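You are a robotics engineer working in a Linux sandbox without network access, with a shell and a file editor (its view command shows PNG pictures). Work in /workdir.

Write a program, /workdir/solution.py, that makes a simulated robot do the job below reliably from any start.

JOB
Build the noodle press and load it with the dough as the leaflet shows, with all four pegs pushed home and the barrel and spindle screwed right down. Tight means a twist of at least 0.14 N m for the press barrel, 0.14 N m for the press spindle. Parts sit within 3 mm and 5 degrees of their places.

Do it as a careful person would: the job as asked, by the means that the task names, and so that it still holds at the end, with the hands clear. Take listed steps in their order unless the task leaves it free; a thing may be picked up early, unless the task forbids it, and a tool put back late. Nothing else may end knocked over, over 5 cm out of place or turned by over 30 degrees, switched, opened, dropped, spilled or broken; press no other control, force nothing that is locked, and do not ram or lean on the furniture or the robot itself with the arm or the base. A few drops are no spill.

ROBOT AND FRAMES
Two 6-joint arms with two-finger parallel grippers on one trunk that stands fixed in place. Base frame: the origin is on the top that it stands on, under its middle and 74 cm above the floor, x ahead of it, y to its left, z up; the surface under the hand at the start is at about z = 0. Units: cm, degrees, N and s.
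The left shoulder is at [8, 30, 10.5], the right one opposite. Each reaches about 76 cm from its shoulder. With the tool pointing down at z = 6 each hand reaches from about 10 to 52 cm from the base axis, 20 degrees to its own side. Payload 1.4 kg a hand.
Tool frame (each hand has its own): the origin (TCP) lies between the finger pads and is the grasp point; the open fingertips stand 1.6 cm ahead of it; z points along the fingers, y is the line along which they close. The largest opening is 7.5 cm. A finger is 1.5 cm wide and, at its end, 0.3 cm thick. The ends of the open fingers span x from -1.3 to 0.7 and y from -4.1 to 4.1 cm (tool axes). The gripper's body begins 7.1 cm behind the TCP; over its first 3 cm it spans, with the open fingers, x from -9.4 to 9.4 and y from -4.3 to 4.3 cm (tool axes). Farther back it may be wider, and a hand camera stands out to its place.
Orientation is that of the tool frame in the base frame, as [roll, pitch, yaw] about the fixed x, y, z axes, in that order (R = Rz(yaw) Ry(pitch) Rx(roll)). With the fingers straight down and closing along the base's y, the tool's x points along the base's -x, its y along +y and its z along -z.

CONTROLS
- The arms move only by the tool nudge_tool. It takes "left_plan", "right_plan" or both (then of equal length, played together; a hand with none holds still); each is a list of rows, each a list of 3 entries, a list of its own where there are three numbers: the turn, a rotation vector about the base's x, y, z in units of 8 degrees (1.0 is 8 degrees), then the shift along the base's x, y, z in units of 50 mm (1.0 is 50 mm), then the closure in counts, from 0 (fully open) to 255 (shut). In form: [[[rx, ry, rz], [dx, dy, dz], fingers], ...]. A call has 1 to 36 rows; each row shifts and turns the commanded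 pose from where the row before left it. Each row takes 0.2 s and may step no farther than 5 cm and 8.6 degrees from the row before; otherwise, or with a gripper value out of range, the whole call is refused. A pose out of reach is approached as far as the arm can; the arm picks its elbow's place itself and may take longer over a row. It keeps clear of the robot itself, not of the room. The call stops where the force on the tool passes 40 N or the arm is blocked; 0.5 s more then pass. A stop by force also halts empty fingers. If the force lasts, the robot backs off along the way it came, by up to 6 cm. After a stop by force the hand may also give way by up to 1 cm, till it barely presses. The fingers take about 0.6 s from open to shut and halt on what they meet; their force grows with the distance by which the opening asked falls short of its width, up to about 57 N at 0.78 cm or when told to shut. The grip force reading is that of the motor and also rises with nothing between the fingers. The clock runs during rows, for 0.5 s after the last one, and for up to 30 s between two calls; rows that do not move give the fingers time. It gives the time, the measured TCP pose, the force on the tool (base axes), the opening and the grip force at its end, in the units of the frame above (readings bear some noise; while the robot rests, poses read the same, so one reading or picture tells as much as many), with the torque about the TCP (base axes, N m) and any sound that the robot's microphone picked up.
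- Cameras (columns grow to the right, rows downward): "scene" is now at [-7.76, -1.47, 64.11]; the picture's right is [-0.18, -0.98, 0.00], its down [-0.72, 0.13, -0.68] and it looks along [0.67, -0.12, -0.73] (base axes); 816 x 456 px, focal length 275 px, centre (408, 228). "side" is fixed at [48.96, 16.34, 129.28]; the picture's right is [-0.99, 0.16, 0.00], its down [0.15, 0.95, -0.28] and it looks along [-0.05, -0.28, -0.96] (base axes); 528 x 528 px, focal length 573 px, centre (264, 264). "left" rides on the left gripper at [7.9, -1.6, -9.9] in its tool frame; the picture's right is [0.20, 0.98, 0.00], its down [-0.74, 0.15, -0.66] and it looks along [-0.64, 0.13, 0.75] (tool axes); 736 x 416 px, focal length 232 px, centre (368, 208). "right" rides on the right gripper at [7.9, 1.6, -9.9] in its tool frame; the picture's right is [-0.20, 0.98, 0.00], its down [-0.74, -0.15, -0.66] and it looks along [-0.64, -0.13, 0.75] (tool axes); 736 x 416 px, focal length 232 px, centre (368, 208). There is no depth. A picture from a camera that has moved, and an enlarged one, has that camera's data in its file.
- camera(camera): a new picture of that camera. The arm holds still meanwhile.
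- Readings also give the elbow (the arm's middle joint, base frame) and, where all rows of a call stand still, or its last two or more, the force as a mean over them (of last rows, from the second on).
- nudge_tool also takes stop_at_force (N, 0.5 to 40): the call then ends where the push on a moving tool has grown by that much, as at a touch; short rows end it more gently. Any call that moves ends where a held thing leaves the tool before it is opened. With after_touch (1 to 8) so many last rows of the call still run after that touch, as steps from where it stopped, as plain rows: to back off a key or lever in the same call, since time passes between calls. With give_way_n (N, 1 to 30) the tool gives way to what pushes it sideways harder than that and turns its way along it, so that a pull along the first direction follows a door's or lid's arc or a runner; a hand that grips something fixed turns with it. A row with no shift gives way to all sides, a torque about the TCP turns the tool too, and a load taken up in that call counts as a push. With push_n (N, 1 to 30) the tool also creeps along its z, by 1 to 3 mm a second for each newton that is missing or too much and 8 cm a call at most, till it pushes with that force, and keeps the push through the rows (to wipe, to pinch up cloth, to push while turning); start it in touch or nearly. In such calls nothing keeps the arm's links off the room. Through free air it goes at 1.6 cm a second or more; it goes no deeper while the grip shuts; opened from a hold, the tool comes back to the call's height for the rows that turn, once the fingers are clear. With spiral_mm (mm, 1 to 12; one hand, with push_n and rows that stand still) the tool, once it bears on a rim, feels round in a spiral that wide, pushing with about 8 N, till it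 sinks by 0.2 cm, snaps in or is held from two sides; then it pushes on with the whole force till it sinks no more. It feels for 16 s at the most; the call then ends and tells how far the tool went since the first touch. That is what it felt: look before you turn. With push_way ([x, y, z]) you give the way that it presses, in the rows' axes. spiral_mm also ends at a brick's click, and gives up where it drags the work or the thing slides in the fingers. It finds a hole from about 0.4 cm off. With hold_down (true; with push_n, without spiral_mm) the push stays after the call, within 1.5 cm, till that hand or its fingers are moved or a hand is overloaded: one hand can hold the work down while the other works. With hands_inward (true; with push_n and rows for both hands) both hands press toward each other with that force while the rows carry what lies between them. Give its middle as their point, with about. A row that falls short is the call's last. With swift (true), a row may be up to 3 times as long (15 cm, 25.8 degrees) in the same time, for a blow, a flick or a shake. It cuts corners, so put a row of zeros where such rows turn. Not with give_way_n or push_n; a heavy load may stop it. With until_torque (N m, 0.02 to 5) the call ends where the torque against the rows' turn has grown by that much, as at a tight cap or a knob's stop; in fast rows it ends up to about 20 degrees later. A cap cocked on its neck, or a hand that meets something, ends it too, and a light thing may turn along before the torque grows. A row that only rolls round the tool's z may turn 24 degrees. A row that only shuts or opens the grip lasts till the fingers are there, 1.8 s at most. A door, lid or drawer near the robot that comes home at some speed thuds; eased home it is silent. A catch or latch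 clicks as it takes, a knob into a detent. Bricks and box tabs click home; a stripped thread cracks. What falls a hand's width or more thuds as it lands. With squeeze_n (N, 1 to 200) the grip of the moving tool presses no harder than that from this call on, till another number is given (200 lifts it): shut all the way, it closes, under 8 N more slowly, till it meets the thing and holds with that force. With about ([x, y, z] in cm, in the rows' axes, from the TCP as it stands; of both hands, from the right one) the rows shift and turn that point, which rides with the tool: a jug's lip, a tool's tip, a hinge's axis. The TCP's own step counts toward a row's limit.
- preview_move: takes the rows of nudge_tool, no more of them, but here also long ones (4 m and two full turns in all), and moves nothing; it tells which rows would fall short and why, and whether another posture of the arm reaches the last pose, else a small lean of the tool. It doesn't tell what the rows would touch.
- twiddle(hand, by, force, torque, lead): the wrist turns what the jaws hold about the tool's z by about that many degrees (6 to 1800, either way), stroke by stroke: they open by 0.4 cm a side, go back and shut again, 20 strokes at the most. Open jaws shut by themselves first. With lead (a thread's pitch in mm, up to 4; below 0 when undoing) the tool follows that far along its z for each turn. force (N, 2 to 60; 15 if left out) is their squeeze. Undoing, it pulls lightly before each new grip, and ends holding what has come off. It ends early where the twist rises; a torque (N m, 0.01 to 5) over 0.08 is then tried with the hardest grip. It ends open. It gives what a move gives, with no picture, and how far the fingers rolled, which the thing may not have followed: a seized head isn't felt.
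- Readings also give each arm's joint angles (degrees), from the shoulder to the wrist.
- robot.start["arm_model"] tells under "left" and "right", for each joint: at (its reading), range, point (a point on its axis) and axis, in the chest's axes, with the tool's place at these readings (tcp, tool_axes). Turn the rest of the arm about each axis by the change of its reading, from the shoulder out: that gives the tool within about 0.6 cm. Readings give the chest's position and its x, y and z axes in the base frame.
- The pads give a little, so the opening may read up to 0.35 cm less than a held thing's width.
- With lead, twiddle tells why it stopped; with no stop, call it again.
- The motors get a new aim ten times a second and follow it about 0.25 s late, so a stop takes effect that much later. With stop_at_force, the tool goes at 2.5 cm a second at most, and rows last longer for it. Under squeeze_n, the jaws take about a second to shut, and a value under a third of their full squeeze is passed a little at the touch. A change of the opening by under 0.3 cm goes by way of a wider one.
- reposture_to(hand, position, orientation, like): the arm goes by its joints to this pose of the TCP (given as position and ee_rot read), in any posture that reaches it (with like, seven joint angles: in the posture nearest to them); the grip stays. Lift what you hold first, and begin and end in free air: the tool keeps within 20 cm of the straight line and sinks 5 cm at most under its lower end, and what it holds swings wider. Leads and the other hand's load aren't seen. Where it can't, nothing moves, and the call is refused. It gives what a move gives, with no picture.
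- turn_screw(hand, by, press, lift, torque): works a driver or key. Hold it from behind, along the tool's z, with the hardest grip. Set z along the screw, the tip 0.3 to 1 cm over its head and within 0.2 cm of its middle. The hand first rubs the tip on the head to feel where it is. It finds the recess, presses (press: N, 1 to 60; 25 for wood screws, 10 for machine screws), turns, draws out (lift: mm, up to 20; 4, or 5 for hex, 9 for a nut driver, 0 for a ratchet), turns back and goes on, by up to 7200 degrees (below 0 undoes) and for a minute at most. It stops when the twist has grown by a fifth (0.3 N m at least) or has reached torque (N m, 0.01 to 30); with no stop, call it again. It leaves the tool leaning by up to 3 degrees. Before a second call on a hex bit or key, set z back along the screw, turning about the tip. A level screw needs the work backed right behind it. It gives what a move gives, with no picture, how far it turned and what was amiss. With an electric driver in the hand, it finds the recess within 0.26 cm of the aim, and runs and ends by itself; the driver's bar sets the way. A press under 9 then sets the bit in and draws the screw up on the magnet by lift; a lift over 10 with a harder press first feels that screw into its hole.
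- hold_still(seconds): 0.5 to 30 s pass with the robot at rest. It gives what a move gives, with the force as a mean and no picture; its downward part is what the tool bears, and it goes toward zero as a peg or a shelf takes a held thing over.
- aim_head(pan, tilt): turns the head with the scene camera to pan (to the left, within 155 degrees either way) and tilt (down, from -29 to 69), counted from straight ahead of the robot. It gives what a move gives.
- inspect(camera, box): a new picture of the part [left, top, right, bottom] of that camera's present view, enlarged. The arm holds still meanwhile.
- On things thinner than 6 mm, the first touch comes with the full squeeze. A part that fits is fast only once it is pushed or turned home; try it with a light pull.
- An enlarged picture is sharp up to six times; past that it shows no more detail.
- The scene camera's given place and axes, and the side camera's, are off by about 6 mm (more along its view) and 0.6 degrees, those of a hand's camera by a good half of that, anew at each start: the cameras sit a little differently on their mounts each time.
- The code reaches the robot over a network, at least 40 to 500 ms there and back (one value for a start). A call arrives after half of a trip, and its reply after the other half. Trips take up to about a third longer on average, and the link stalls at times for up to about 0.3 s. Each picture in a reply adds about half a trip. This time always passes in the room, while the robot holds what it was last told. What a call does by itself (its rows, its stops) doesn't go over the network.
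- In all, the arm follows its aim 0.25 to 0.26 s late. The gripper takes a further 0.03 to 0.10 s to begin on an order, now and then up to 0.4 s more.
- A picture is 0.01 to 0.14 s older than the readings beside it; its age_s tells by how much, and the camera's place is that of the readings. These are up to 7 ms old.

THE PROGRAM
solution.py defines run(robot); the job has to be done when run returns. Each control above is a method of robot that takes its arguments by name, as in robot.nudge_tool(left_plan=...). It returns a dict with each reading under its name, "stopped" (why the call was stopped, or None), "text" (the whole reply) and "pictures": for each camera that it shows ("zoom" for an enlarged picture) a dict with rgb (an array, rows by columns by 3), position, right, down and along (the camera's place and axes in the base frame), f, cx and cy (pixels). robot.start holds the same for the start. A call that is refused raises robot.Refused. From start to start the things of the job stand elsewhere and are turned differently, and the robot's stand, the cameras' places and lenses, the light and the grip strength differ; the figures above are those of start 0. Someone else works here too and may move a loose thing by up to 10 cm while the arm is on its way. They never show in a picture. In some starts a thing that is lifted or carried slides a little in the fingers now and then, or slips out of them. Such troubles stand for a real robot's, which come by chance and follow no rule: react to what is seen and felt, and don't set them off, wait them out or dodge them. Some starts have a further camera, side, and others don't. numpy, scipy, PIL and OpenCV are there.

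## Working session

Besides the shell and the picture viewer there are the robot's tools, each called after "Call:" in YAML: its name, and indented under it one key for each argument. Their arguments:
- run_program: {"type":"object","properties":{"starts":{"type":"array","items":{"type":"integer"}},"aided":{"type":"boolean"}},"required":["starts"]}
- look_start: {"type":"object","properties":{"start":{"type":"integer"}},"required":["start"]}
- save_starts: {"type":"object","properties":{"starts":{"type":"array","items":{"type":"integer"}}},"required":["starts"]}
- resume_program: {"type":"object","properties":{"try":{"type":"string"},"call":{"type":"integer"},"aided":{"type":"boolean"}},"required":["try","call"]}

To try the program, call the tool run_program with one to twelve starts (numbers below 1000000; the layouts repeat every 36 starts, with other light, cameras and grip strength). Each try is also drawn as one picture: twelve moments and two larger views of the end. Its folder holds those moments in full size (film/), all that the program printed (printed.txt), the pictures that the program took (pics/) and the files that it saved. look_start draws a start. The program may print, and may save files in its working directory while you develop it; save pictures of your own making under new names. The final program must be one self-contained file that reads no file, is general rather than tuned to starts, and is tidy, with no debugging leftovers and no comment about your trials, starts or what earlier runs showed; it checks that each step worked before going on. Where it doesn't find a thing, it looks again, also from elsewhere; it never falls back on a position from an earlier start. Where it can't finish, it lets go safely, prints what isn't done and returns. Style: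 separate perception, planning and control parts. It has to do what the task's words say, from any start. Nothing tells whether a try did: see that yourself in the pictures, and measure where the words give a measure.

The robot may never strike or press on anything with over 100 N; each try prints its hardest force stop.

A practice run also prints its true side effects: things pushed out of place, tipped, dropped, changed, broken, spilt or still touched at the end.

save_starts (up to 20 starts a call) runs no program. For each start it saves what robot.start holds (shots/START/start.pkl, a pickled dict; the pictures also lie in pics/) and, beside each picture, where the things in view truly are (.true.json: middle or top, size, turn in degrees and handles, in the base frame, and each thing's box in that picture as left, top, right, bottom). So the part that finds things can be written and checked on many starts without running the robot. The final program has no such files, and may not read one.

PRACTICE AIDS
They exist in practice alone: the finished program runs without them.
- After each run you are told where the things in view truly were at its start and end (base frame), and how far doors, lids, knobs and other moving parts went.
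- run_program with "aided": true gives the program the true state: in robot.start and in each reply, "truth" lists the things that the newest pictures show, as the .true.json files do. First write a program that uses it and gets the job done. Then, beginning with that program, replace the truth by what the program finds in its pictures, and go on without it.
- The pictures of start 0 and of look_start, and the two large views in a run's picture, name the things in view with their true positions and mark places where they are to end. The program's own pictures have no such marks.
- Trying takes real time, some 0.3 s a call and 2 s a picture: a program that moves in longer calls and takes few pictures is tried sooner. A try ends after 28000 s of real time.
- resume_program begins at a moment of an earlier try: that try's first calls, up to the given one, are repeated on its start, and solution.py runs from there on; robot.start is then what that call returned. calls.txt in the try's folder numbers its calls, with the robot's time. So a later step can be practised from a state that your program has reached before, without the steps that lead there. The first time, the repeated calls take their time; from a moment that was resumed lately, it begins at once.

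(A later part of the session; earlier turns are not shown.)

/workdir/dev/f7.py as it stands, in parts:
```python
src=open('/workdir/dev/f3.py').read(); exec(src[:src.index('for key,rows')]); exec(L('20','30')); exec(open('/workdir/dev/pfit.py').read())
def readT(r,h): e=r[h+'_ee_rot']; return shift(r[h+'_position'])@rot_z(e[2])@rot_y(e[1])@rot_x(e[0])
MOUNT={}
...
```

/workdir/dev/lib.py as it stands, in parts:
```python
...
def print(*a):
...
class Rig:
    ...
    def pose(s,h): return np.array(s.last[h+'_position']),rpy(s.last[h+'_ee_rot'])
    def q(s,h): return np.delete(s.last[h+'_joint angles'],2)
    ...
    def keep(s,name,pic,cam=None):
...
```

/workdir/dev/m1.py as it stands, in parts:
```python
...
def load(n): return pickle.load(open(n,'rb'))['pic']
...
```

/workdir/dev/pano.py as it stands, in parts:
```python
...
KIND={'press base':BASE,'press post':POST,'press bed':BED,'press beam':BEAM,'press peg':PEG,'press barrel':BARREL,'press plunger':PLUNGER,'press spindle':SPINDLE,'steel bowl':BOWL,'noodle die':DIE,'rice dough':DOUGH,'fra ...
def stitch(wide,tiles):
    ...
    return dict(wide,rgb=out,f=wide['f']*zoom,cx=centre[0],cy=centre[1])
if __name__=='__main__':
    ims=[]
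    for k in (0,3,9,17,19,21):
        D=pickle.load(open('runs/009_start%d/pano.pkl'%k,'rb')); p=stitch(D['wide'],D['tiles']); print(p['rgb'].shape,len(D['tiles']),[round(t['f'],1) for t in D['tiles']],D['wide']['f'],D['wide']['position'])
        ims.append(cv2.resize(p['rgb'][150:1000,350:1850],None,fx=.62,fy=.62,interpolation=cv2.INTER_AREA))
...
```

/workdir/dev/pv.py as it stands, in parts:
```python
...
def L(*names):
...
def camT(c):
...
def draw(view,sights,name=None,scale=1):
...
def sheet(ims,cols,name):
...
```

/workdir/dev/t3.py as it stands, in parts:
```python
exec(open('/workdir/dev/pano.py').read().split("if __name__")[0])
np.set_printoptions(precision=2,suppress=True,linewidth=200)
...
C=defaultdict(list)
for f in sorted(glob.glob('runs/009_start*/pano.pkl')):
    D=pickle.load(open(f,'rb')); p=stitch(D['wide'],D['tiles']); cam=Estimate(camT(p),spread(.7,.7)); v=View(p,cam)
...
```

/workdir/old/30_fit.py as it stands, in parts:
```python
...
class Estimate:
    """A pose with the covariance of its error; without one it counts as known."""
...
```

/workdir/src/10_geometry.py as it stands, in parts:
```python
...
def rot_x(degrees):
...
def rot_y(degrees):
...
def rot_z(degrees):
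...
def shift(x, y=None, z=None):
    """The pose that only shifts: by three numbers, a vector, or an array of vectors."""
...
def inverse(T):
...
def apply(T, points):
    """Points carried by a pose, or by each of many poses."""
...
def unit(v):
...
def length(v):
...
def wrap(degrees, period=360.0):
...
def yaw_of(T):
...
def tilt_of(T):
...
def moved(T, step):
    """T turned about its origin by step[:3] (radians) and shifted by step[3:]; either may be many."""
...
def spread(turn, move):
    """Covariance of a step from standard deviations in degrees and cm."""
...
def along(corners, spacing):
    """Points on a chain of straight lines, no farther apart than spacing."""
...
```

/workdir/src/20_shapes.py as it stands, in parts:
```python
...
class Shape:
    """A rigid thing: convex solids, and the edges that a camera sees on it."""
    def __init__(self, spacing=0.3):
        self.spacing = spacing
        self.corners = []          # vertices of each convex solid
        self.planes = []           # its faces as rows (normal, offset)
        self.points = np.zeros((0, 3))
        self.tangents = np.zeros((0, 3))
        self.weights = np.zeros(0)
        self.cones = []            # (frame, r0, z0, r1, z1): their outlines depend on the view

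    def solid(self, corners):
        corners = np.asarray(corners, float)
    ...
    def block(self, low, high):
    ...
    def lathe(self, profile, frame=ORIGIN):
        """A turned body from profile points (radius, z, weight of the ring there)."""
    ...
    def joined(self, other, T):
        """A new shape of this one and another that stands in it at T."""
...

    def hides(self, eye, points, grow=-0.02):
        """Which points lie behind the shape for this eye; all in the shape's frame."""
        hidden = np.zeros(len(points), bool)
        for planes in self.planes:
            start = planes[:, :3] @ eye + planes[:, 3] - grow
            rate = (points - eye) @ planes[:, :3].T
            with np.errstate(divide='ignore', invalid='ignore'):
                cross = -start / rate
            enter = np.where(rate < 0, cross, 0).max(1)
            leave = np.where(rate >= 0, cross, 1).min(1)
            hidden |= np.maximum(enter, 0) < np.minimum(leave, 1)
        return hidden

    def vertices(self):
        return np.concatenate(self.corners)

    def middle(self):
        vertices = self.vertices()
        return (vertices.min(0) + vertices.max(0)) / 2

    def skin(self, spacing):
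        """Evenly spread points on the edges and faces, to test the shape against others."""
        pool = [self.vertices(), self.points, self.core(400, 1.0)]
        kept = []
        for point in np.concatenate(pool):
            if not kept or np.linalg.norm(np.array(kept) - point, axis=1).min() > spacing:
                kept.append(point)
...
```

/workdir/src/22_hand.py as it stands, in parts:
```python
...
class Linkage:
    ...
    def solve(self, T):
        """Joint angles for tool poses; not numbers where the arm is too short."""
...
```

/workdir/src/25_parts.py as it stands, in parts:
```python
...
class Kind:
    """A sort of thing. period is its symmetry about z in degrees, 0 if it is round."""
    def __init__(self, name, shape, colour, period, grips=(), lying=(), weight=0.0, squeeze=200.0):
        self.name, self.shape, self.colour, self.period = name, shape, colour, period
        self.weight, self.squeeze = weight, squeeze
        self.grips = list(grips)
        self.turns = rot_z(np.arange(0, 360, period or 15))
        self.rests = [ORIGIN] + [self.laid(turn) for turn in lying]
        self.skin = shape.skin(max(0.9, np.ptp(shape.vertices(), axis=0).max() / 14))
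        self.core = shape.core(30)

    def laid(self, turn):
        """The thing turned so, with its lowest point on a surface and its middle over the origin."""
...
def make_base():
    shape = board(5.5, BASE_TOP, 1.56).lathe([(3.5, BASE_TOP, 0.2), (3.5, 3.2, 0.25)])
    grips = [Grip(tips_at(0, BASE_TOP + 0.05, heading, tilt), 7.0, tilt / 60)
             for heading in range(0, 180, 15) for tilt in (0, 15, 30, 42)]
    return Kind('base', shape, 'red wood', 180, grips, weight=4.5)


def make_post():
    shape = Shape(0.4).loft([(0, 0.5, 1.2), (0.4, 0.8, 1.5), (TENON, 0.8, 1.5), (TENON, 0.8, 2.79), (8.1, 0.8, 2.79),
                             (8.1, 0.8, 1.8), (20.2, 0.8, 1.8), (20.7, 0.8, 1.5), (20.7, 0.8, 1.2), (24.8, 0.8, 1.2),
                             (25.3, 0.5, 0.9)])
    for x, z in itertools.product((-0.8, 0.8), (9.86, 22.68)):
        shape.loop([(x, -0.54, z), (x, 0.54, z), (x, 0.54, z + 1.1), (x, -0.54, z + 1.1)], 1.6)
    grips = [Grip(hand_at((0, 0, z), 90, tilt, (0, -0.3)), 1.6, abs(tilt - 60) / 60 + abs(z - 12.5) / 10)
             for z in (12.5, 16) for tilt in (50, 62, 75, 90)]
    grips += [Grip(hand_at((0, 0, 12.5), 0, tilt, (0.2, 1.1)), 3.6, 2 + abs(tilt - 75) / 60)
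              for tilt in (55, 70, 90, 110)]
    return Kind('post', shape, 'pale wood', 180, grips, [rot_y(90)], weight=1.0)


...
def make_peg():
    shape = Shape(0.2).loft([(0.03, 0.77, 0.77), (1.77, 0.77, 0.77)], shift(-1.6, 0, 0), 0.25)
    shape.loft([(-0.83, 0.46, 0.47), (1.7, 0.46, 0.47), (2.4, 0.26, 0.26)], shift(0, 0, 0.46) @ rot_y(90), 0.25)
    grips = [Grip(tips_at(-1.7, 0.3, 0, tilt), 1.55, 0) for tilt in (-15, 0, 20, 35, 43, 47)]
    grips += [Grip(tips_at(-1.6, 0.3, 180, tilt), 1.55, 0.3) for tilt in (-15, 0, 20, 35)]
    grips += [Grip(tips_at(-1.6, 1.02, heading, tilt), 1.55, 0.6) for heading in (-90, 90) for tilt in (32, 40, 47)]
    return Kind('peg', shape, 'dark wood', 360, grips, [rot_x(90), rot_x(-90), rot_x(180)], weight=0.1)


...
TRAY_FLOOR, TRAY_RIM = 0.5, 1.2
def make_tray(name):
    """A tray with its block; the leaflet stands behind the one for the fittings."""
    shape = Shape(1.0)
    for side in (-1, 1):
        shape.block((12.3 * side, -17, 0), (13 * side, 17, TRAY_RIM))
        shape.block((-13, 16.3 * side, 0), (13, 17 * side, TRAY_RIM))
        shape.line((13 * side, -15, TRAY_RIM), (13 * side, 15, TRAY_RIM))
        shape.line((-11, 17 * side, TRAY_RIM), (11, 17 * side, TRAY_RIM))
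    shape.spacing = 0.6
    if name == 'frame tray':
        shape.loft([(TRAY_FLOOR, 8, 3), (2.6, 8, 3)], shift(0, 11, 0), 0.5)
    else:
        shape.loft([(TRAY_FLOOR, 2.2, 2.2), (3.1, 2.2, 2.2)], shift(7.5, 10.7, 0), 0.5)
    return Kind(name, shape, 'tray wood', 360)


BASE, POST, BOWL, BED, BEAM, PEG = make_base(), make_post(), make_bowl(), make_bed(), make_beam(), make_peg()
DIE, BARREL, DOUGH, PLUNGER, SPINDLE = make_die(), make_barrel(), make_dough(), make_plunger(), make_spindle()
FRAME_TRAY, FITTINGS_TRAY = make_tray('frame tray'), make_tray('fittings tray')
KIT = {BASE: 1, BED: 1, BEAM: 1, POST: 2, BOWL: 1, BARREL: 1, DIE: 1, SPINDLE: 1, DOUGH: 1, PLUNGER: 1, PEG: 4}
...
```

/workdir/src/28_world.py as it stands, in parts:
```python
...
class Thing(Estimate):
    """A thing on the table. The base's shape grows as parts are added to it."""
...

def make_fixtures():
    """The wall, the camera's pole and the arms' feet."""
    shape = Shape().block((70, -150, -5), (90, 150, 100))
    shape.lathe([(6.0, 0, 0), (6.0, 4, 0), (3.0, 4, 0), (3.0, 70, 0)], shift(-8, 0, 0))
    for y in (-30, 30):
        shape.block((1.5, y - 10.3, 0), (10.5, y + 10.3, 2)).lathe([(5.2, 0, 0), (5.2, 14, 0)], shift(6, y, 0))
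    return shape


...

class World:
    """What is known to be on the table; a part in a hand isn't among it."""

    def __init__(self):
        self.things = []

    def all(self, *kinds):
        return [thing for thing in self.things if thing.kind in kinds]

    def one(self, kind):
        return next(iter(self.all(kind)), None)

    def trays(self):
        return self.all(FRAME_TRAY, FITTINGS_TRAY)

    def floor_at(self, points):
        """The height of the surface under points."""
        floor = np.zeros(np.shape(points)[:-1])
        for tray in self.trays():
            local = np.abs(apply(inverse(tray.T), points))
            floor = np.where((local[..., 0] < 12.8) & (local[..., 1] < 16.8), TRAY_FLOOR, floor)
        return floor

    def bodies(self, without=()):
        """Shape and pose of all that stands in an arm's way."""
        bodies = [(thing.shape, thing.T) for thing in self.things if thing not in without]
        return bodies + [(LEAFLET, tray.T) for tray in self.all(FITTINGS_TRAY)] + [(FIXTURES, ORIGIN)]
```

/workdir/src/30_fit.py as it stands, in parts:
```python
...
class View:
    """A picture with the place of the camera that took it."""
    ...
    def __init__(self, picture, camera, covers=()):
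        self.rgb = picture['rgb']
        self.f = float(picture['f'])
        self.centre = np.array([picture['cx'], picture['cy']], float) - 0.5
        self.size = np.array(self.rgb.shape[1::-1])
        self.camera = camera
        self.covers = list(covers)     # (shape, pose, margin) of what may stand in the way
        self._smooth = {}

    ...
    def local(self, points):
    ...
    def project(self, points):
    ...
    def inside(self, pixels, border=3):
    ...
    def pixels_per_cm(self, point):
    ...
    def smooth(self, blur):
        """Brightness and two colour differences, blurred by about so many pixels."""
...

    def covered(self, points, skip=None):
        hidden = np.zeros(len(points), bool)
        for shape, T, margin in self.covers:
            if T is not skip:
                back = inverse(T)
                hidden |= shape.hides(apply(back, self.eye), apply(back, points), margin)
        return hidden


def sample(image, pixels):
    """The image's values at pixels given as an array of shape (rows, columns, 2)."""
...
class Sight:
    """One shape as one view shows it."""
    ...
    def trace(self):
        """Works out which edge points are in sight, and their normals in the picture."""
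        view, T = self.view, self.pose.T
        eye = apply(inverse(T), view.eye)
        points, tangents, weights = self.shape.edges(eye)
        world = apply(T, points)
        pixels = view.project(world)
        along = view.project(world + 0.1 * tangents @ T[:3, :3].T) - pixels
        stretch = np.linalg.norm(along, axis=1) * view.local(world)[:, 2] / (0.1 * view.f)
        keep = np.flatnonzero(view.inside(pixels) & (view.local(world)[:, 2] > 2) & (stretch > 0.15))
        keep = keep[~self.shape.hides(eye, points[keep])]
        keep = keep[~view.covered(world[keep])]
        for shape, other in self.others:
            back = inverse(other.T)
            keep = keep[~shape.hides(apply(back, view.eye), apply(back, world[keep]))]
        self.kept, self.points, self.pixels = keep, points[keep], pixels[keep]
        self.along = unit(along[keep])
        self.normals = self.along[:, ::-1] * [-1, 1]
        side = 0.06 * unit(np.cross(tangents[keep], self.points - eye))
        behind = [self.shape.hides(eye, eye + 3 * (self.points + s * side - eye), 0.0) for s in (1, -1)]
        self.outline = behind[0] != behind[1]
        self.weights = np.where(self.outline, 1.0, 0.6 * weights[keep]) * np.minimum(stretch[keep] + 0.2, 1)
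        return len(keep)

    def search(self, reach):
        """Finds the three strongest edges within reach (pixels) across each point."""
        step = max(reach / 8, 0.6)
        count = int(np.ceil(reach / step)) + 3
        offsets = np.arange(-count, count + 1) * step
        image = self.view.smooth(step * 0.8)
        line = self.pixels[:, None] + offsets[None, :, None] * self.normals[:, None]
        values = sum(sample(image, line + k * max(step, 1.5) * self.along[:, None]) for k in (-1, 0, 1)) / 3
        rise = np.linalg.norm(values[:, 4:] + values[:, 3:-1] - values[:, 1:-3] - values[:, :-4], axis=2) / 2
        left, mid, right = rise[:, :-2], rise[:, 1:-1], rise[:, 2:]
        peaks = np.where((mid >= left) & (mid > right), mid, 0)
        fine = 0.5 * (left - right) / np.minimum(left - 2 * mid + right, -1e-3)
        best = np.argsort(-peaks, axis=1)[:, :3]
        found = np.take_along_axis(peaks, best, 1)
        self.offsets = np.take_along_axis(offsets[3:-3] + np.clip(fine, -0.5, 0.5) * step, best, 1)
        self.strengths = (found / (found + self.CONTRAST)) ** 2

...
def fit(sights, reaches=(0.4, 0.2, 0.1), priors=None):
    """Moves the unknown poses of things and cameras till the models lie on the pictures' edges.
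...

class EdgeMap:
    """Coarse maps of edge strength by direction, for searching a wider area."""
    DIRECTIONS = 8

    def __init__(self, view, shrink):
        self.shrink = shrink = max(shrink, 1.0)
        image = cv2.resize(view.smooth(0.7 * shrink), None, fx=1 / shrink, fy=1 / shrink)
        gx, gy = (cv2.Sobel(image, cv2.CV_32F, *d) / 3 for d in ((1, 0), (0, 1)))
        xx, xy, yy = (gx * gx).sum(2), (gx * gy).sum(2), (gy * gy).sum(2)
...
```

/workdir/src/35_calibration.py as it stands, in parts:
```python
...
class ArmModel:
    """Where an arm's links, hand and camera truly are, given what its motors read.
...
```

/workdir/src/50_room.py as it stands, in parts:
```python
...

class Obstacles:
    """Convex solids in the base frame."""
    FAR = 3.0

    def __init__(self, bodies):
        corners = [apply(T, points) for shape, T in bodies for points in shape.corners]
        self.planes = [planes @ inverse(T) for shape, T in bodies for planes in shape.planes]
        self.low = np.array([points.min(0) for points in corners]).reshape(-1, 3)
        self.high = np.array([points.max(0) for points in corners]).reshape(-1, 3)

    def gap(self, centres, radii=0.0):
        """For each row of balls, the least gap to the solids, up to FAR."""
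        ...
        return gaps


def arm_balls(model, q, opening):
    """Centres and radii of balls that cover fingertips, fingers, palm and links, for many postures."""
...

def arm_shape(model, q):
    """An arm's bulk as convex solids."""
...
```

View /workdir/pics/a.png

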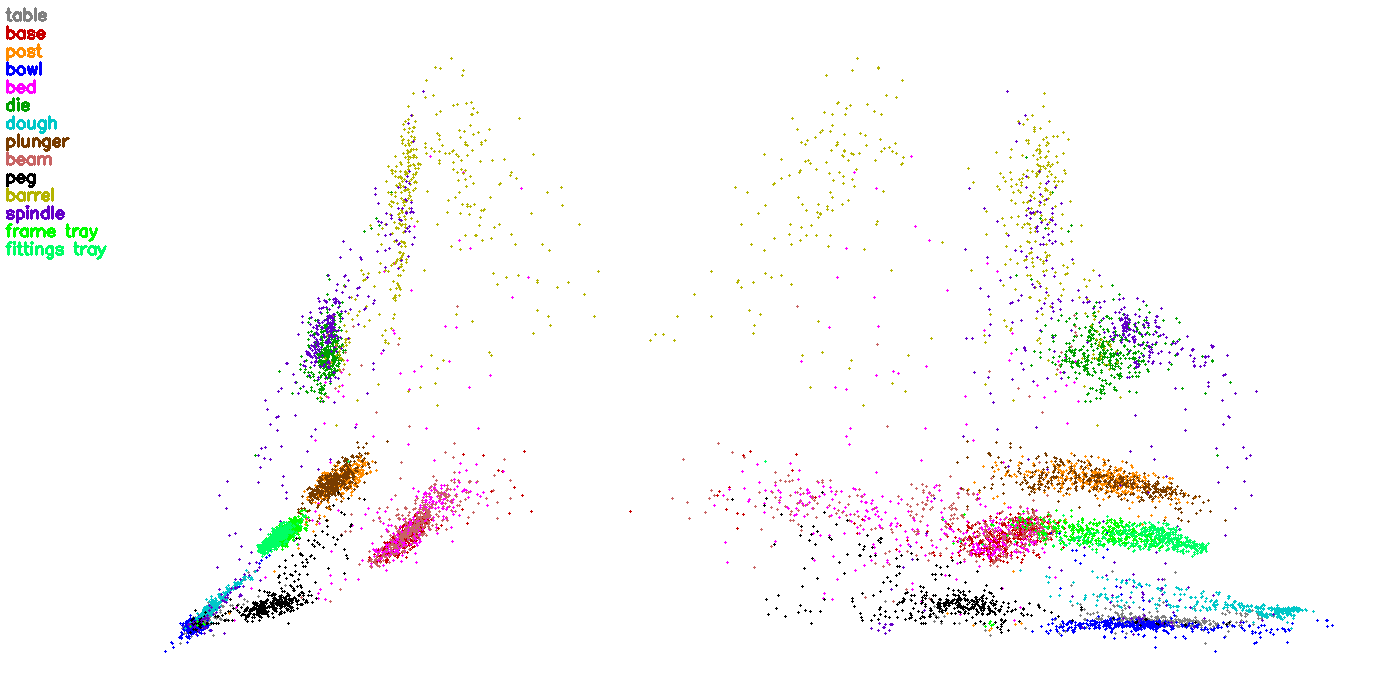

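```bash
cd /workdir && python - <<'E'
s=open('src/30_fit.py').read()
s=s[:s.index('class EdgeMap:')]
s=s.replace("self._smooth = {}","self._smooth, self._edges = {}, {}")
s=s.replace('''    def covered(self, points, skip=None):
        hidden = np.zeros(len(points), bool)
        for shape, T, margin in self.covers:
            if T is not skip:
                back = inverse(T)
                hidden |= shape.hides(apply(back, self.eye), apply(back, points), margin)
        return hidden
''','''    def edge_map(self, cell):
        """The edges, in cells of about so many pixels."""
        level = max(0, round(np.log(max(cell, 1)) / np.log(1.6)))
        if level not in self._edges:
            self._edges[level] = EdgeMap(self, 1.6 ** level)
        return self._edges[level]

    def covered(self, points):
        hidden = np.zeros(len(points), bool)
        for shape, T, margin in self.covers:
            back = inverse(T)
            hidden |= shape.hides(apply(back, self.eye), apply(back, points), margin)
        return hidden


class EdgeMap:
    """Coarse maps of edge strength by direction, for searching a wider area."""
    DIRECTIONS = 8

    def __init__(self, view, cell):
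        self.cell = cell
        image = cv2.resize(view.smooth(0.7 * cell), None, fx=1 / cell, fy=1 / cell)
        gx, gy = (cv2.Sobel(image, cv2.CV_32F, *d) / 3 for d in ((1, 0), (0, 1)))
        xx, xy, yy = (gx * gx).sum(2), (gx * gy).sum(2), (gy * gy).sum(2)
        total = np.sqrt(xx + yy)
        maps = []
        for angle in np.arange(self.DIRECTIONS) * np.pi / self.DIRECTIONS:
            c, s = float(np.cos(angle)), float(np.sin(angle))
            aligned = (c * c * xx + 2 * c * s * xy + s * s * yy) / (xx + yy + 1e-3)
            strength = total / (total + 20) * aligned ** 3
            maps.append(np.pad(cv2.GaussianBlur(strength, (0, 0), 0.8) - 0.6 * cv2.GaussianBlur(strength, (0, 0), 4), 1))
        self.maps = np.array(maps)

    def at(self, pixels, tangents):
        """How strong an edge there is at these pixels along these tangents."""
        cells = np.clip((pixels + 0.5) / self.cell + 1, 0, np.array(self.maps.shape[:0:-1]) - 1).astype(int)
        ways = np.round(np.arctan2(tangents[..., 0], -tangents[..., 1]) / np.pi * self.DIRECTIONS).astype(int)
        return self.maps[ways % self.DIRECTIONS, cells[..., 1], cells[..., 0]]
''')
s=s.rstrip()+'''


def align(sights, estimate):
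    """Searches all that its covariance allows for the pose of a camera or thing that lays the sights on edges."""
    sights = [sight for sight in sights if sight.trace()]
    if not sights:
        return
    view, random = sights[0].view, np.random.default_rng(0)
    points = np.concatenate([apply(sight.pose.T, sight.points) for sight in sights])
    tangents, weights = (np.concatenate([getattr(sight, name) for sight in sights]) for name in ('along', 'weights'))
    chosen = random.permutation(len(points))[:350]
    points, tangents, weights = points[chosen], tangents[chosen], weights[chosen]
    root = np.linalg.cholesky(estimate.cov)

    def pixels(draws):
        motions = moved(estimate.T, draws @ root.T) @ inverse(estimate.T)
        return view.project(apply(inverse(motions) if estimate is view.camera else motions, points))

    draws = np.r_[np.zeros((1, 6)), 1.2 * random.normal(size=(1200, 6))]
    scatter = np.median(np.linalg.norm(pixels(draws[:50]) - view.project(points), axis=-1))
    for width in (0.45, 0.3, 0.2, 0.12, 0.07):
        edges = view.edge_map(np.clip(0.3 * width * scatter, 1.5, 8))
        score = edges.at(pixels(draws), tangents) @ weights / (weights.sum() + 10) - 0.002 * np.sum(draws ** 2, 1)
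        best = draws[np.argsort(-score)[:40]]
        draws = np.r_[best, np.repeat(best, 12, 0) + width * random.normal(size=(480, 6))]
    estimate.T = moved(estimate.T, root @ best[0])
'''
open('src/30_fit.py','w').write(s)
E
cat > src/32_finder.py <<'E'


# ======================================================================
# Perception: finding things
# ======================================================================

# Mean and spread of log(red / green), log(green / blue) and log(green), against the grey of the table.
COLOURS = {'red wood': ((0.42, 0.33, -0.75), (0.075, 0.12, 0.65)),
           'pale wood': ((0.27, 0.50, -0.2), (0.055, 0.085, 0.6)),
           'tray wood': ((0.16, 0.29, -0.1), (0.04, 0.06, 0.5)),
           'dark wood': ((0.18, 0.09, -1.0), (0.07, 0.09, 0.4)),
           'brass': ((0.33, 1.25, -0.4), (0.16, 0.36, 0.9)),
           'white': ((0.02, 0.05, 0.5), (0.05, 0.09, 0.35)),
           'steel': ((0.0, -0.01, -0.3), (0.04, 0.05, 0.8))}
TABLE = np.array([(-6, -74), (68, 68)])


def grid(low, high, step):
    xs, ys = (np.arange(a, b + step / 2, step) for a, b in zip(low, high))
    return np.stack(np.meshgrid(xs, ys, [0.0]), -1).reshape(-1, 3)


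class Colours:
    """How well each pixel of a view matches each material, from 0 to 1."""

    def __init__(self, view):
        self.view = view
        self.logs = np.log(cv2.GaussianBlur(view.rgb, (0, 0), 0.8).astype(np.float32) + 4)
        table = grid((5, -55), (66, 55), 1.0)
        table = table[view.inside(view.project(table)) & (view.local(table)[:, 2] > 3)]
        table = table[~view.covered(table)]
        values = sample(self.logs, view.project(table)[None])[0] if len(table) > 200 else self.logs[::8, ::8]
        values = values.reshape(-1, 3)
        for tolerance in (0.3, 0.1):
            self.grey = np.median(values, 0) if tolerance < 0.2 else np.zeros(3)
            tint = np.ptp(values - self.grey, axis=1)
            values = values[tint <= max(tolerance, np.percentile(tint, 5))]
        self.grey = np.median(values, 0)

    def match(self, colour, points):
        """The match at the pixels of points, given as an array of shape (rows, columns, 3)."""
        pixels = self.view.project(points)
        cells = np.clip(np.round(pixels), 0, self.view.size - 1).astype(int)
        red, green, blue = np.moveaxis(self.logs[cells[..., 1], cells[..., 0]] - self.grey, -1, 0)
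        mean, width = COLOURS[colour]
        off = sum(((value - m) / w) ** 2 for value, m, w in zip((red - green, green - blue, green), mean, width))
        return np.where(self.view.inside(pixels, 0), 1 / (1 + (off / 5) ** 3), 0.0)


def resting_spread(world, thing, move, turn):
    """How far a thing's pose may be off: it lies flat, unless it lies across a tray's rim."""
    corners = apply(thing.T, thing.shape.vertices())
    floors = world.floor_at(corners[corners[:, 2] < corners[:, 2].min() + 1.2])
    leans = thing.kind in KIT and (np.ptp(floors) > 0 or 4 < tilt_of(thing.T) < 170)
    tilt, rise = (5.0, 0.35) if leans else (0.15, 0.04)
    return spread((tilt, tilt, turn), (move, move, rise))


class Finder:
    """Finds things in a view by their colours and edges."""
    GOOD = 0.5

    def __init__(self, view, world):
        self.view, self.world, self.colours = view, world, Colours(view)

    def guesses(self, kind, rest, area):
        """The few poses in an area at which a thing that rests so looks most likely."""
        view, size = self.view, np.ptp(apply(rest, kind.shape.vertices()), axis=0)
        step = float(np.clip(size[:2].min() / 6, 0.4, 1.0))
        spots = grid(*area, step)
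        spots[:, 2] = self.world.floor_at(spots) * (kind in KIT)
        middles = spots + UP * size[2] / 2
        around = grid((-1, -1), (1, 1), 1) * size[:2].min() * 0.3
        likely = (self.colours.match(kind.colour, middles[:, None] + around).mean(1) > 0.15)
        spots = spots[likely & (view.local(middles)[:, 2] > 4)]
        spots = spots[~view.covered(spots + UP * size[2] / 2)]
        if kind.period == 0 and abs(rest[2, 2]) > 0.9:
            sight_lines = spots - view.eye
            poses = shift(spots) @ rot_z(np.arctan2(sight_lines[:, 1], sight_lines[:, 0]) / RAD) @ rest
        else:
            pace = min(15.0, 1.5 * step / (size[:2].max() / 2) / RAD)
            yaws = np.arange(0, kind.period if rest is ORIGIN else 360, pace) if kind in KIT else np.arange(-130, -50, pace)
            poses = (shift(spots)[:, None] @ rot_z(yaws) @ rest).reshape(-1, 4, 4)
        colour = np.concatenate([self.colours.match(kind.colour, apply(some, kind.core)).mean(1)
                                 for some in np.array_split(poses, len(poses) // 5000 + 1)])
        chosen = np.argsort(-colour)[:12000]
        chosen = chosen[colour[chosen] > 0.3]
        poses, score = poses[chosen], np.sqrt(colour[chosen])
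        eyes = (inverse(poses) @ np.r_[view.eye, 1])[:, :3]
        _, groups = np.unique(np.round(unit(eyes) * 4) @ [1, 10, 100], return_inverse=True)
        for group in np.unique(groups):
            members = np.flatnonzero(groups == group)
            points, tangents, weights = kind.shape.visible_edges(eyes[members].mean(0), 90)
            pixels = view.project(apply(poses[members], points))
            ahead = view.project(apply(poses[members], points + 0.1 * tangents))
            edges = view.edge_map(0.75 * step * view.pixels_per_cm(poses[members[0], :3, 3]))
            score[members] *= edges.at(pixels, ahead - pixels) @ weights / weights.sum()
        picks = []
        while len(picks) < 2 + 2 * KIT.get(kind, 1) and len(score) and score.max() > 0.04:
            picks.append(poses[score.argmax()])
            near = np.linalg.norm(poses[:, :3, 3] - picks[-1][:3, 3], axis=1) < 3 * step
            score[near & (np.sum(poses[:, :3, :3] * picks[-1][:3, :3], (1, 2)) > 2)] = 0
        return picks

    def rate(self, thing, others):
        """How well the view bears a thing out where it is, from 0 to 1."""
        sight = Sight(self.view, thing.shape, thing, [(other.shape, other) for other in others])
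        thing.cov = resting_spread(self.world, thing, 0.6, 8)
        quality, = fit([sight], (0.6, 0.3, 0.15))
        thing.cov = None
        return quality * self.looks_like(thing, sight)

    def looks_like(self, thing, sight):
        """Near 1 if enough of the thing is in sight and has its colour."""
        core = apply(thing.T, thing.kind.core)
        seen = self.view.inside(self.view.project(core)) & ~sight.hidden(core)
        if seen.mean() < 0.3:
            return 0.0
        colour = self.colours.match(thing.kind.colour, core[seen]).mean()
        return float(min(1.0, 0.15 + 1.2 * colour) * min(1.0, 0.55 + 0.6 * seen.mean()))

    def find(self, wanted, area=TABLE):
        """Adds to the world what it finds of the wanted kinds, up to so many of each."""
        wanted, added = dict(wanted), []
        for lying in (False, True):
            found = []
            for kind in (kind for kind, count in wanted.items() if count > 0):
                for rest in kind.rests[1:] if lying else kind.rests[:1]:
                    found += [Thing(kind, T) for T in self.guesses(kind, rest, area)]
            rated = [(self.rate(thing, self.world.things), thing) for thing in found]
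            for score, thing in sorted(rated, key=lambda pair: -pair[0] - 0.004 * pair[1].kind.bulk):
                if score > self.GOOD - 0.1 and wanted[thing.kind] > 0 and not self.clashes(thing):
                    if self.rate(thing, self.world.things) > self.GOOD and not self.clashes(thing):
                        self.world.things.append(thing)
                        added.append(thing)
                        wanted[thing.kind] -= 1
        return added

    def clashes(self, thing):
        """Whether a thing would be off the table, inside another, or only another's picture."""
        core, eye = apply(thing.T, thing.kind.core), self.view.eye
        if thing.kind not in KIT:
            return any(length(thing.centre - tray.centre) < 25 for tray in self.world.trays())
        for shape, T in self.world.bodies():
            if np.mean(Obstacles([(shape, T)]).gap(core[:, None]) < -0.1) > (0.3 if shape is LEAFLET else 0.15):
                return True
        behind = eye + 2 * (core - eye)
        for other in self.world.things:
            if other.kind.colour == thing.kind.colour or (thing.kind is DIE and other.kind in (BED, BEAM, BASE)):
                back = inverse(other.T)
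                if other.shape.hides(apply(back, eye), apply(back, behind)).mean() > 0.6:
                    return True
        return False
E
python - <<'E'
s=open('/workdir/src/20_shapes.py').read()
s=s.replace('''    def hides(self, eye, points, grow=-0.02):''','''    def on_outline(self, eye, points, tangents):
        side = 0.06 * unit(np.cross(tangents, points - eye))
        left, right = (self.hides(eye, eye + 3 * (points + s * side - eye), 0.0) for s in (1, -1))
        return left != right

    def visible_edges(self, eye, count):
        """About count edge points that the eye sees; those of the outline weigh most."""
        points, tangents, weights = self.edges(eye)
        seen = np.flatnonzero(~self.hides(eye, points))
        seen = seen[::len(seen) // count + 1]
        points, tangents = points[seen], tangents[seen]
        return points, tangents, np.where(self.on_outline(eye, points, tangents), 1.0, 0.6 * weights[seen])

    def hides(self, eye, points, grow=-0.02):''')
open('/workdir/src/20_shapes.py','w').write(s)
s=open('/workdir/src/30_fit.py').read()
old=s[s.index("        keep = keep[~view.covered(world[keep])]"):s.index("    def search(self, reach)")]
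new='''        keep = keep[~self.hidden(world[keep])]
        self.points, self.pixels = points[keep], pixels[keep]
        self.along = unit(along[keep])
        self.normals = self.along[:, ::-1] * [-1, 1]
        outline = self.shape.on_outline(eye, self.points, tangents[keep])
        self.weights = np.where(outline, 1.0, 0.6 * weights[keep]) * np.minimum(stretch[keep] + 0.2, 1)
        self.support = np.zeros(len(keep))
        return len(keep)

    def hidden(self, points):
        """Which points lie behind other things."""
        hidden = self.view.covered(points)
        for shape, other in self.others:
            back = inverse(other.T)
            hidden |= shape.hides(apply(back, self.view.eye), apply(back, points))
        return hidden

'''
s=s.replace(old,new)
open('/workdir/src/30_fit.py','w').write(s)
s=open('/workdir/src/25_parts.py').read()
s=s.replace("        self.core = shape.core(30)\n","        self.core = shape.core(30)\n        self.bulk = length(np.ptp(shape.vertices(), axis=0))\n")
s=s.replace("    return Kind(name, shape, 'tray wood', 360)","    kind = Kind(name, shape, 'tray wood', 360)\n    kind.core = np.array([(x, y, TRAY_FLOOR) for x in np.linspace(-11, 11, 6) for y in np.linspace(-15, 15, 7)])\n    return kind")
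open('/workdir/src/25_parts.py','w').write(s)
s=open('/workdir/src/20_shapes.py').read()
old=s[s.index("        hidden = np.zeros(len(points), bool)\n        for planes"):s.index("    def vertices")]
new='''        hidden = np.zeros(len(points), bool)
        rays = points - eye
        heading = unit(rays)
        for planes, (centre, radius) in zip(self.planes, self.bounds()):
            aside = (centre - eye) @ (centre - eye) - (heading @ (centre - eye)) ** 2
            near = np.flatnonzero(aside < (radius + 2 * abs(grow)) ** 2)
            if len(near):
                start = planes[:, :3] @ eye + planes[:, 3] - grow
                rate = rays[near] @ planes[:, :3].T
                with np.errstate(divide='ignore', invalid='ignore'):
                    cross = -start / rate
                enter = np.where(rate < 0, cross, 0).max(1)
                leave = np.where(rate >= 0, cross, 1).min(1)
                hidden[near] |= np.maximum(enter, 0) < np.minimum(leave, 1)
        return hidden

    def bounds(self):
        """A ball round each solid."""
        for corners in self.corners[len(self._bounds):]:
            centre = (corners.min(0) + corners.max(0)) / 2
            self._bounds.append((centre, np.linalg.norm(corners - centre, axis=1).max()))
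        return self._bounds

'''
s=s.replace(old,new).replace("their outlines depend on the view\n","their outlines depend on the view\n        self._bounds = []\n")
open('/workdir/src/20_shapes.py','w').write(s)
# Obstacles belongs with the shapes
r=open('/workdir/src/50_room.py').read()
ob=r[r.index('class Obstacles:'):r.index('def arm_balls')]
open('/workdir/src/50_room.py','w').write(r.replace(ob,''))
open('/workdir/src/20_shapes.py','a').write('\n\n'+ob.rstrip()+'\n')
E
cat > dev/det.py <<'E'
exec(open('/workdir/dev/pano.py').read().split("if __name__")[0]); exec(L('5'))
np.set_printoptions(precision=2,suppress=True,linewidth=200)
def readT(r,h): e=r[h+'_ee_rot']; return shift(r[h+'_position'])@rot_z(e[2])@rot_y(e[1])@rot_x(e[0])
files=sorted(glob.glob('runs/009_start*/pano.pkl')) if len(sys.argv)<2 else ['runs/009_start%s/pano.pkl'%k for k in sys.argv[1:]]
for f in files:
    D=pickle.load(open(f,'rb')); p=stitch(D['wide'],D['tiles']); t0=time.time()
    covers=[(FIXTURES,ORIGIN,0.3)]
    for h in ('left','right'):
        m=ArmModel(h); covers.append((arm_shape(m,m.linkage.solve(readT(D['read'],h))),ORIGIN,0.3))
    cam=Estimate(camT(p)); v=View(p,cam,covers); w=World(); F=Finder(v,w)
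    F.find({FRAME_TRAY:1},np.array([(25,5),(48,62)])); F.find({FITTINGS_TRAY:1},np.array([(25,-56),(48,-5)])); t1=time.time()
    F.find(KIT); t2=time.time()
    sc=[F.rate(t,[o for o in w.things if o is not t]) for t in w.things]
    cam.cov=spread(.7,.7)
    for t in w.things: t.cov=resting_spread(w,t,2,8)
    ss=[Sight(v,t.shape,t,[(o.shape,o) for o in w.things if o is not t]) for t in w.things]; fit(ss,(.4,.2,.1))
    E=[]; left=list(w.things); msg=[]
    for t in D['truth']:
        c=[o for o in left if o.kind is KIND[t['name']]]; o=min(c,key=lambda o:length(o.centre-t['centre']),default=None)
        if o is None or length(o.centre-t['centre'])>3.5: msg.append('MISS %s %s'%(t['name'],t['centre'])); continue
        left.remove(o); E.append((np.r_[t['centre'][:2]],o.centre[:2],wrap(yaw_of(o.T)-t['yaw'],o.kind.period) if o.kind.period else 0,o.kind.name,tilt_of(o.T)))
    A=np.array([e[0] for e in E]); B=np.array([e[1] for e in E]); a,b=A-A.mean(0),B-B.mean(0); ang=np.arctan2((a[:,0]*b[:,1]-a[:,1]*b[:,0]).sum(),(a*b).sum()); R=rot_z(ang/RAD)[:2,:2]; res=np.linalg.norm(b-a@R.T,axis=1)
    print(f[9:16],'t %.1f %.1f'%(t1-t0,t2-t1),'n',len(w.things),'minscore %.2f %s'%(min(sc),w.things[np.argmin(sc)].kind.name),'res med %.2f max %.2f %s'%(np.median(res),res.max(),E[res.argmax()][3]),[(e[3],round(e[2]-ang/RAD),round(e[4])) for e in E if abs(e[2]-ang/RAD)>3 or e[4]>2],msg,['EXTRA %s %s'%(o.kind.name,o.centre) for o in left if o.kind in KIT])
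    if len(sys.argv)>1: draw(v,ss,'pics/a.png')
E
export OMP_NUM_THREADS=1; python dev/det.py
```

```text
/workdir/dev/det.py:22: RuntimeWarning: Mean of empty slice.
  A=np.array([e[0] for e in E]); B=np.array([e[1] for e in E]); a,b=A-A.mean(0),B-B.mean(0); ang=np.arctan2((a[:,0]*b[:,1]-a[:,1]*b[:,0]).sum(),(a*b).sum()); R=rot_z(ang/RAD)[:2,:2]; res=np.linalg.norm(b-a@R.T,axis=1)
numpy/_core/_methods.py:144: RuntimeWarning: invalid value encountered in scalar divide
  ret = ret.dtype.type(ret / rcount)
Traceback (most recent call last):
  File "/workdir/dev/det.py", line 22, in <module>
    A=np.array([e[0] for e in E]); B=np.array([e[1] for e in E]); a,b=A-A.mean(0),B-B.mean(0); ang=np.arctan2((a[:,0]*b[:,1]-a[:,1]*b[:,0]).sum(),(a*b).sum()); R=rot_z(ang/RAD)[:2,:2]; res=np.linalg.norm(b-a@R.T,axis=1)
                                                                                                               ~^^^^^
IndexError: too many indices for array: array is 1-dimensional, but 2 were indexed
```

```bash
cd /workdir && python - <<'E'
s=open('/workdir/src/28_world.py').read()
old=s[s.index("def make_fixtures"):s.index("class World")]
new='''def make_feet():
    shape = Shape()
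    for y in (-30, 30):
        shape.block((1.5, y - 10.3, 0), (10.5, y + 10.3, 2)).lathe([(5.2, 0, 0), (5.2, 14, 0)], shift(6, y, 0))
    return shape


ARM_FEET = make_feet()
WALL = Shape().block((70, -150, -5), (90, 150, 100))
CAMERA_POLE = Shape().lathe([(6.0, 0, 0), (6.0, 4, 0), (3.0, 4, 0), (3.0, 70, 0)], shift(-8, 0, 0))
FIXTURES = ARM_FEET.joined(WALL, ORIGIN).joined(CAMERA_POLE, ORIGIN)
# The room that the leaning leaflet takes, in the frame of the fittings tray.
LEAFLET = Shape().solid([(x, y, z) for x in (-24, 24) for y, z in ((18.3, 0), (31, 30), (45, 0), (45, 30))])


'''
open('/workdir/src/28_world.py','w').write(s.replace(old,new))
E
sed -i 's/covers=\[(FIXTURES/covers=[(ARM_FEET/' dev/det.py; export OMP_NUM_THREADS=1; python dev/det.py
```

```text
start0/ t 0.4 4.7 n 14 minscore 0.68 fittings tray res med 0.16 max 0.30 bowl [] ['MISS press peg [14.5, -35.8, 0.9]', 'MISS press peg [12.8, -56.0, 0.9]', 'MISS frame tray [37.5, 19.1, 1.4]'] []
start1/ t 0.5 3.6 n 16 minscore 0.75 bowl res med 0.26 max 0.59 die [] [] []
start11 t 0.4 3.6 n 16 minscore 0.55 post res med 0.26 max 1.07 post [] [] []
start13 t 0.4 4.3 n 15 minscore 0.58 bowl res med 0.15 max 0.27 spindle [('spindle', 30, 0)] ['MISS press peg [10.1, -44.9, 0.9]', 'MISS press peg [15.0, -63.8, 0.9]'] []
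start17 t 0.4 4.6 n 15 minscore 0.72 fittings tray res med 0.20 max 1.82 spindle [('spindle', 1, 88)] ['MISS press peg [14.5, -58.2, 0.9]', 'MISS frame tray [39.6, 19.9, 1.4]'] []
start19 t 0.5 3.6 n 16 minscore 0.50 post res med 0.14 max 0.39 post [('post', -39, 1)] ['MISS steel bowl [43.7, -5.0, 2.2]'] []
start2/ t 0.4 4.7 n 14 minscore 0.70 frame tray res med 0.16 max 0.33 post [] ['MISS press peg [18.3, -53.2, 0.9]', 'MISS press peg [2.8, -50.1, 0.9]', 'MISS press spindle [40.6, -66.2, 3.9]'] []
start21 t 0.4 3.7 n 15 minscore 0.20 bowl res med 0.19 max 0.59 bowl [] ['MISS press bed [36.5, 46.2, 1.8]', 'MISS frame tray [35.0, 46.3, 1.4]'] []
start3/ t 0.5 3.7 n 17 minscore 0.69 fittings tray res med 0.09 max 0.26 fittings tray [('spindle', 12, 0)] [] []
start4/ t 0.4 3.7 n 17 minscore 0.65 spindle res med 0.15 max 0.28 post [('spindle', -78, 0)] [] []
start7/ t 0.4 4.4 n 14 minscore 0.61 spindle res med 0.14 max 0.51 plunger [('spindle', 23, 0)] ['MISS press post [48.9, 63.2, 13.3]', 'MISS fittings tray [32.2, -12.5, 1.6]'] []
start9/ t 0.4 3.5 n 15 minscore 0.53 bed res med 0.21 max 0.71 post [('peg', 1, 3), ('spindle', 89, 0)] ['MISS steel bowl [48.0, -14.6, 2.7]'] []
```

```bash
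cd /workdir && cat > dev/det2.py <<'E'
src=open('/workdir/dev/det.py').read(); exec(src[:src.index('files=')])
ims=[]
for k,kind,area in eval(sys.argv[1]):
    D=pickle.load(open('runs/009_start%d/pano.pkl'%k,'rb')); p=stitch(D['wide'],D['tiles']); covers=[(ARM_FEET,ORIGIN,0.3)]
    for h in ('left','right'):
        m=ArmModel(h); covers.append((arm_shape(m,m.linkage.solve(readT(D['read'],h))),ORIGIN,0.3))
    v=View(p,Estimate(camT(p)),covers); w=World(); F=Finder(v,w)
    if kind in KIT: F.find({FRAME_TRAY:1},np.array([(25,5),(48,62)])); F.find({FITTINGS_TRAY:1},np.array([(25,-56),(48,-5)]))
    print(k,kind.name,[(t['centre'],t['yaw']) for t in D['truth'] if KIND[t['name']] is kind]); ss=[]
    for T in F.guesses(kind,ORIGIN,np.array(area)):
        t=Thing(kind,T); s=F.rate(t,w.things); si=Sight(v,t.shape,t); q=fit([si],(.15,)); print('  ',T[:3,3],round(yaw_of(T)),'->',t.T[:3,3],round(yaw_of(t.T)),'%.2f q %.2f looks %.2f'%(s,q[0],F.looks_like(t,si))); ss.append(si)
    if ss:
        u=v.project(ss[0].pose.centre).astype(int); im=draw(v,ss[:1]); u=np.clip(u,[300,230],v.size-[300,230]); ims.append(im[u[1]-230:u[1]+230,u[0]-300:u[0]+300])
sheet(ims,3,'pics/a.png')
E
export OMP_NUM_THREADS=1; python dev/det2.py "[(0,FRAME_TRAY,[(25,5),(48,62)]),(21,FRAME_TRAY,[(25,5),(48,62)]),(7,FITTINGS_TRAY,[(25,-56),(48,-5)]),(19,BOWL,TABLE),(9,BOWL,TABLE),(19,POST,TABLE)]"
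```

```text
0 frame tray [([37.5, 19.1, 1.4], -94.0)]
   [38. 19.  0.] -95 -> [37.95 18.97 -0.03] -94 0.42 q 0.47 looks 0.90
   [35. 19.  0.] -95 -> [34.45 19.22 -0.05] -94 0.32 q 0.51 looks 0.64
   [28. 20.  0.] -95 -> [27.54 19.71 -0.02] -95 0.25 q 0.41 looks 0.61
   [36. 14.  0.] -95 -> [36.32 14.15 -0.03] -94 0.29 q 0.42 looks 0.69
21 frame tray [([35.0, 46.3, 1.4], -95.0)]
   [35. 45.  0.] -95 -> [35.13 45.42  0.03] -95 0.37 q 0.43 looks 0.84
   [32. 46.  0.] -90 -> [31.8  46.03  0.  ] -92 0.26 q 0.31 looks 0.85
   [25. 46.  0.] -95 -> [24.79 46.38  0.01] -95 0.32 q 0.49 looks 0.65
   [25. 49.  0.] -100 -> [24.9  48.89  0.  ] -97 0.22 q 0.33 looks 0.71
7 fittings tray [([32.2, -12.5, 1.6], -90.0)]
   [ 32. -12.   0.] -90 -> [ 31.95 -12.21  -0.07] -90 0.54 q 0.53 looks 1.00
   [ 43. -13.   0.] -95 -> [ 43.35 -13.01  -0.  ] -94 0.26 q 0.34 looks 0.79
   [ 32. -26.   0.] -90 -> [ 32.04 -25.61  -0.  ] -90 0.23 q 0.38 looks 0.63
   [ 26. -13.   0.] -95 -> [ 26.04 -12.89   0.  ] -95 0.26 q 0.26 looks 1.00
19 bowl [([43.7, -5.0, 2.2], 173.0)]
   [39. -5.  0.] -6 -> [38.68 -4.93 -0.  ] -6 0.20 q 0.20 looks 1.00
   [-1.  0.  0.] 0 -> [-1.14 -0.2  -0.  ] -1 0.22 q 0.38 looks 0.61
   [43. -6.  0.] -7 -> [42.46 -5.81 -0.  ] -1 0.56 q 0.51 looks 1.00
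   [ 38. -43.   0.] -43 -> [ 38.49 -42.76   0.13] -41 0.36 q 0.34 looks 1.00
9 bowl [([48.0, -14.6, 2.7], -4.0)]
   [ 49.  -14.    0.5] -14 -> [ 48.7  -13.86   0.5 ] -14 0.36 q 0.36 looks 1.00
   [  0. -41.   0.] -78 -> [ -0.29 -41.01   0.  ] -80 0.32 q 0.31 looks 1.00
   [ 18. -40.   0.] -57 -> [ 17.98 -40.62   0.  ] -55 0.19 q 0.21 looks 1.00
   [58. -4.  0.] -3 -> [58.27 -4.26  0.  ] -4 0.32 q 0.43 looks 0.81
19 post [([46.3, 43.1, 13.3], -101.0), ([44.7, 34.3, 13.3], -101.0)]
   [43.6 32.8  0.5] 74 -> [43.57 32.95  0.43] 80 0.81 q 0.74 looks 1.00
   [45.2 41.6  0.5] 49 -> [45.32 41.45  0.49] 39 0.51 q 0.48 looks 1.00
   [42.4 32.   0.5] 37 -> [42.63 32.19  0.48] 32 0.40 q 0.38 looks 1.00
   [43.6 32.8  0.5] 160 -> [43.76 33.17  0.5 ] 163 0.52 q 0.47 looks 1.00
   [44.8 33.6  0.5] 37 -> [44.42 33.37  0.5 ] 30 0.45 q 0.42 looks 1.00
   [41.6 31.6  0.5] 160 -> [41.27 31.55  0.5 ] 161 0.48 q 0.47 looks 1.00
```

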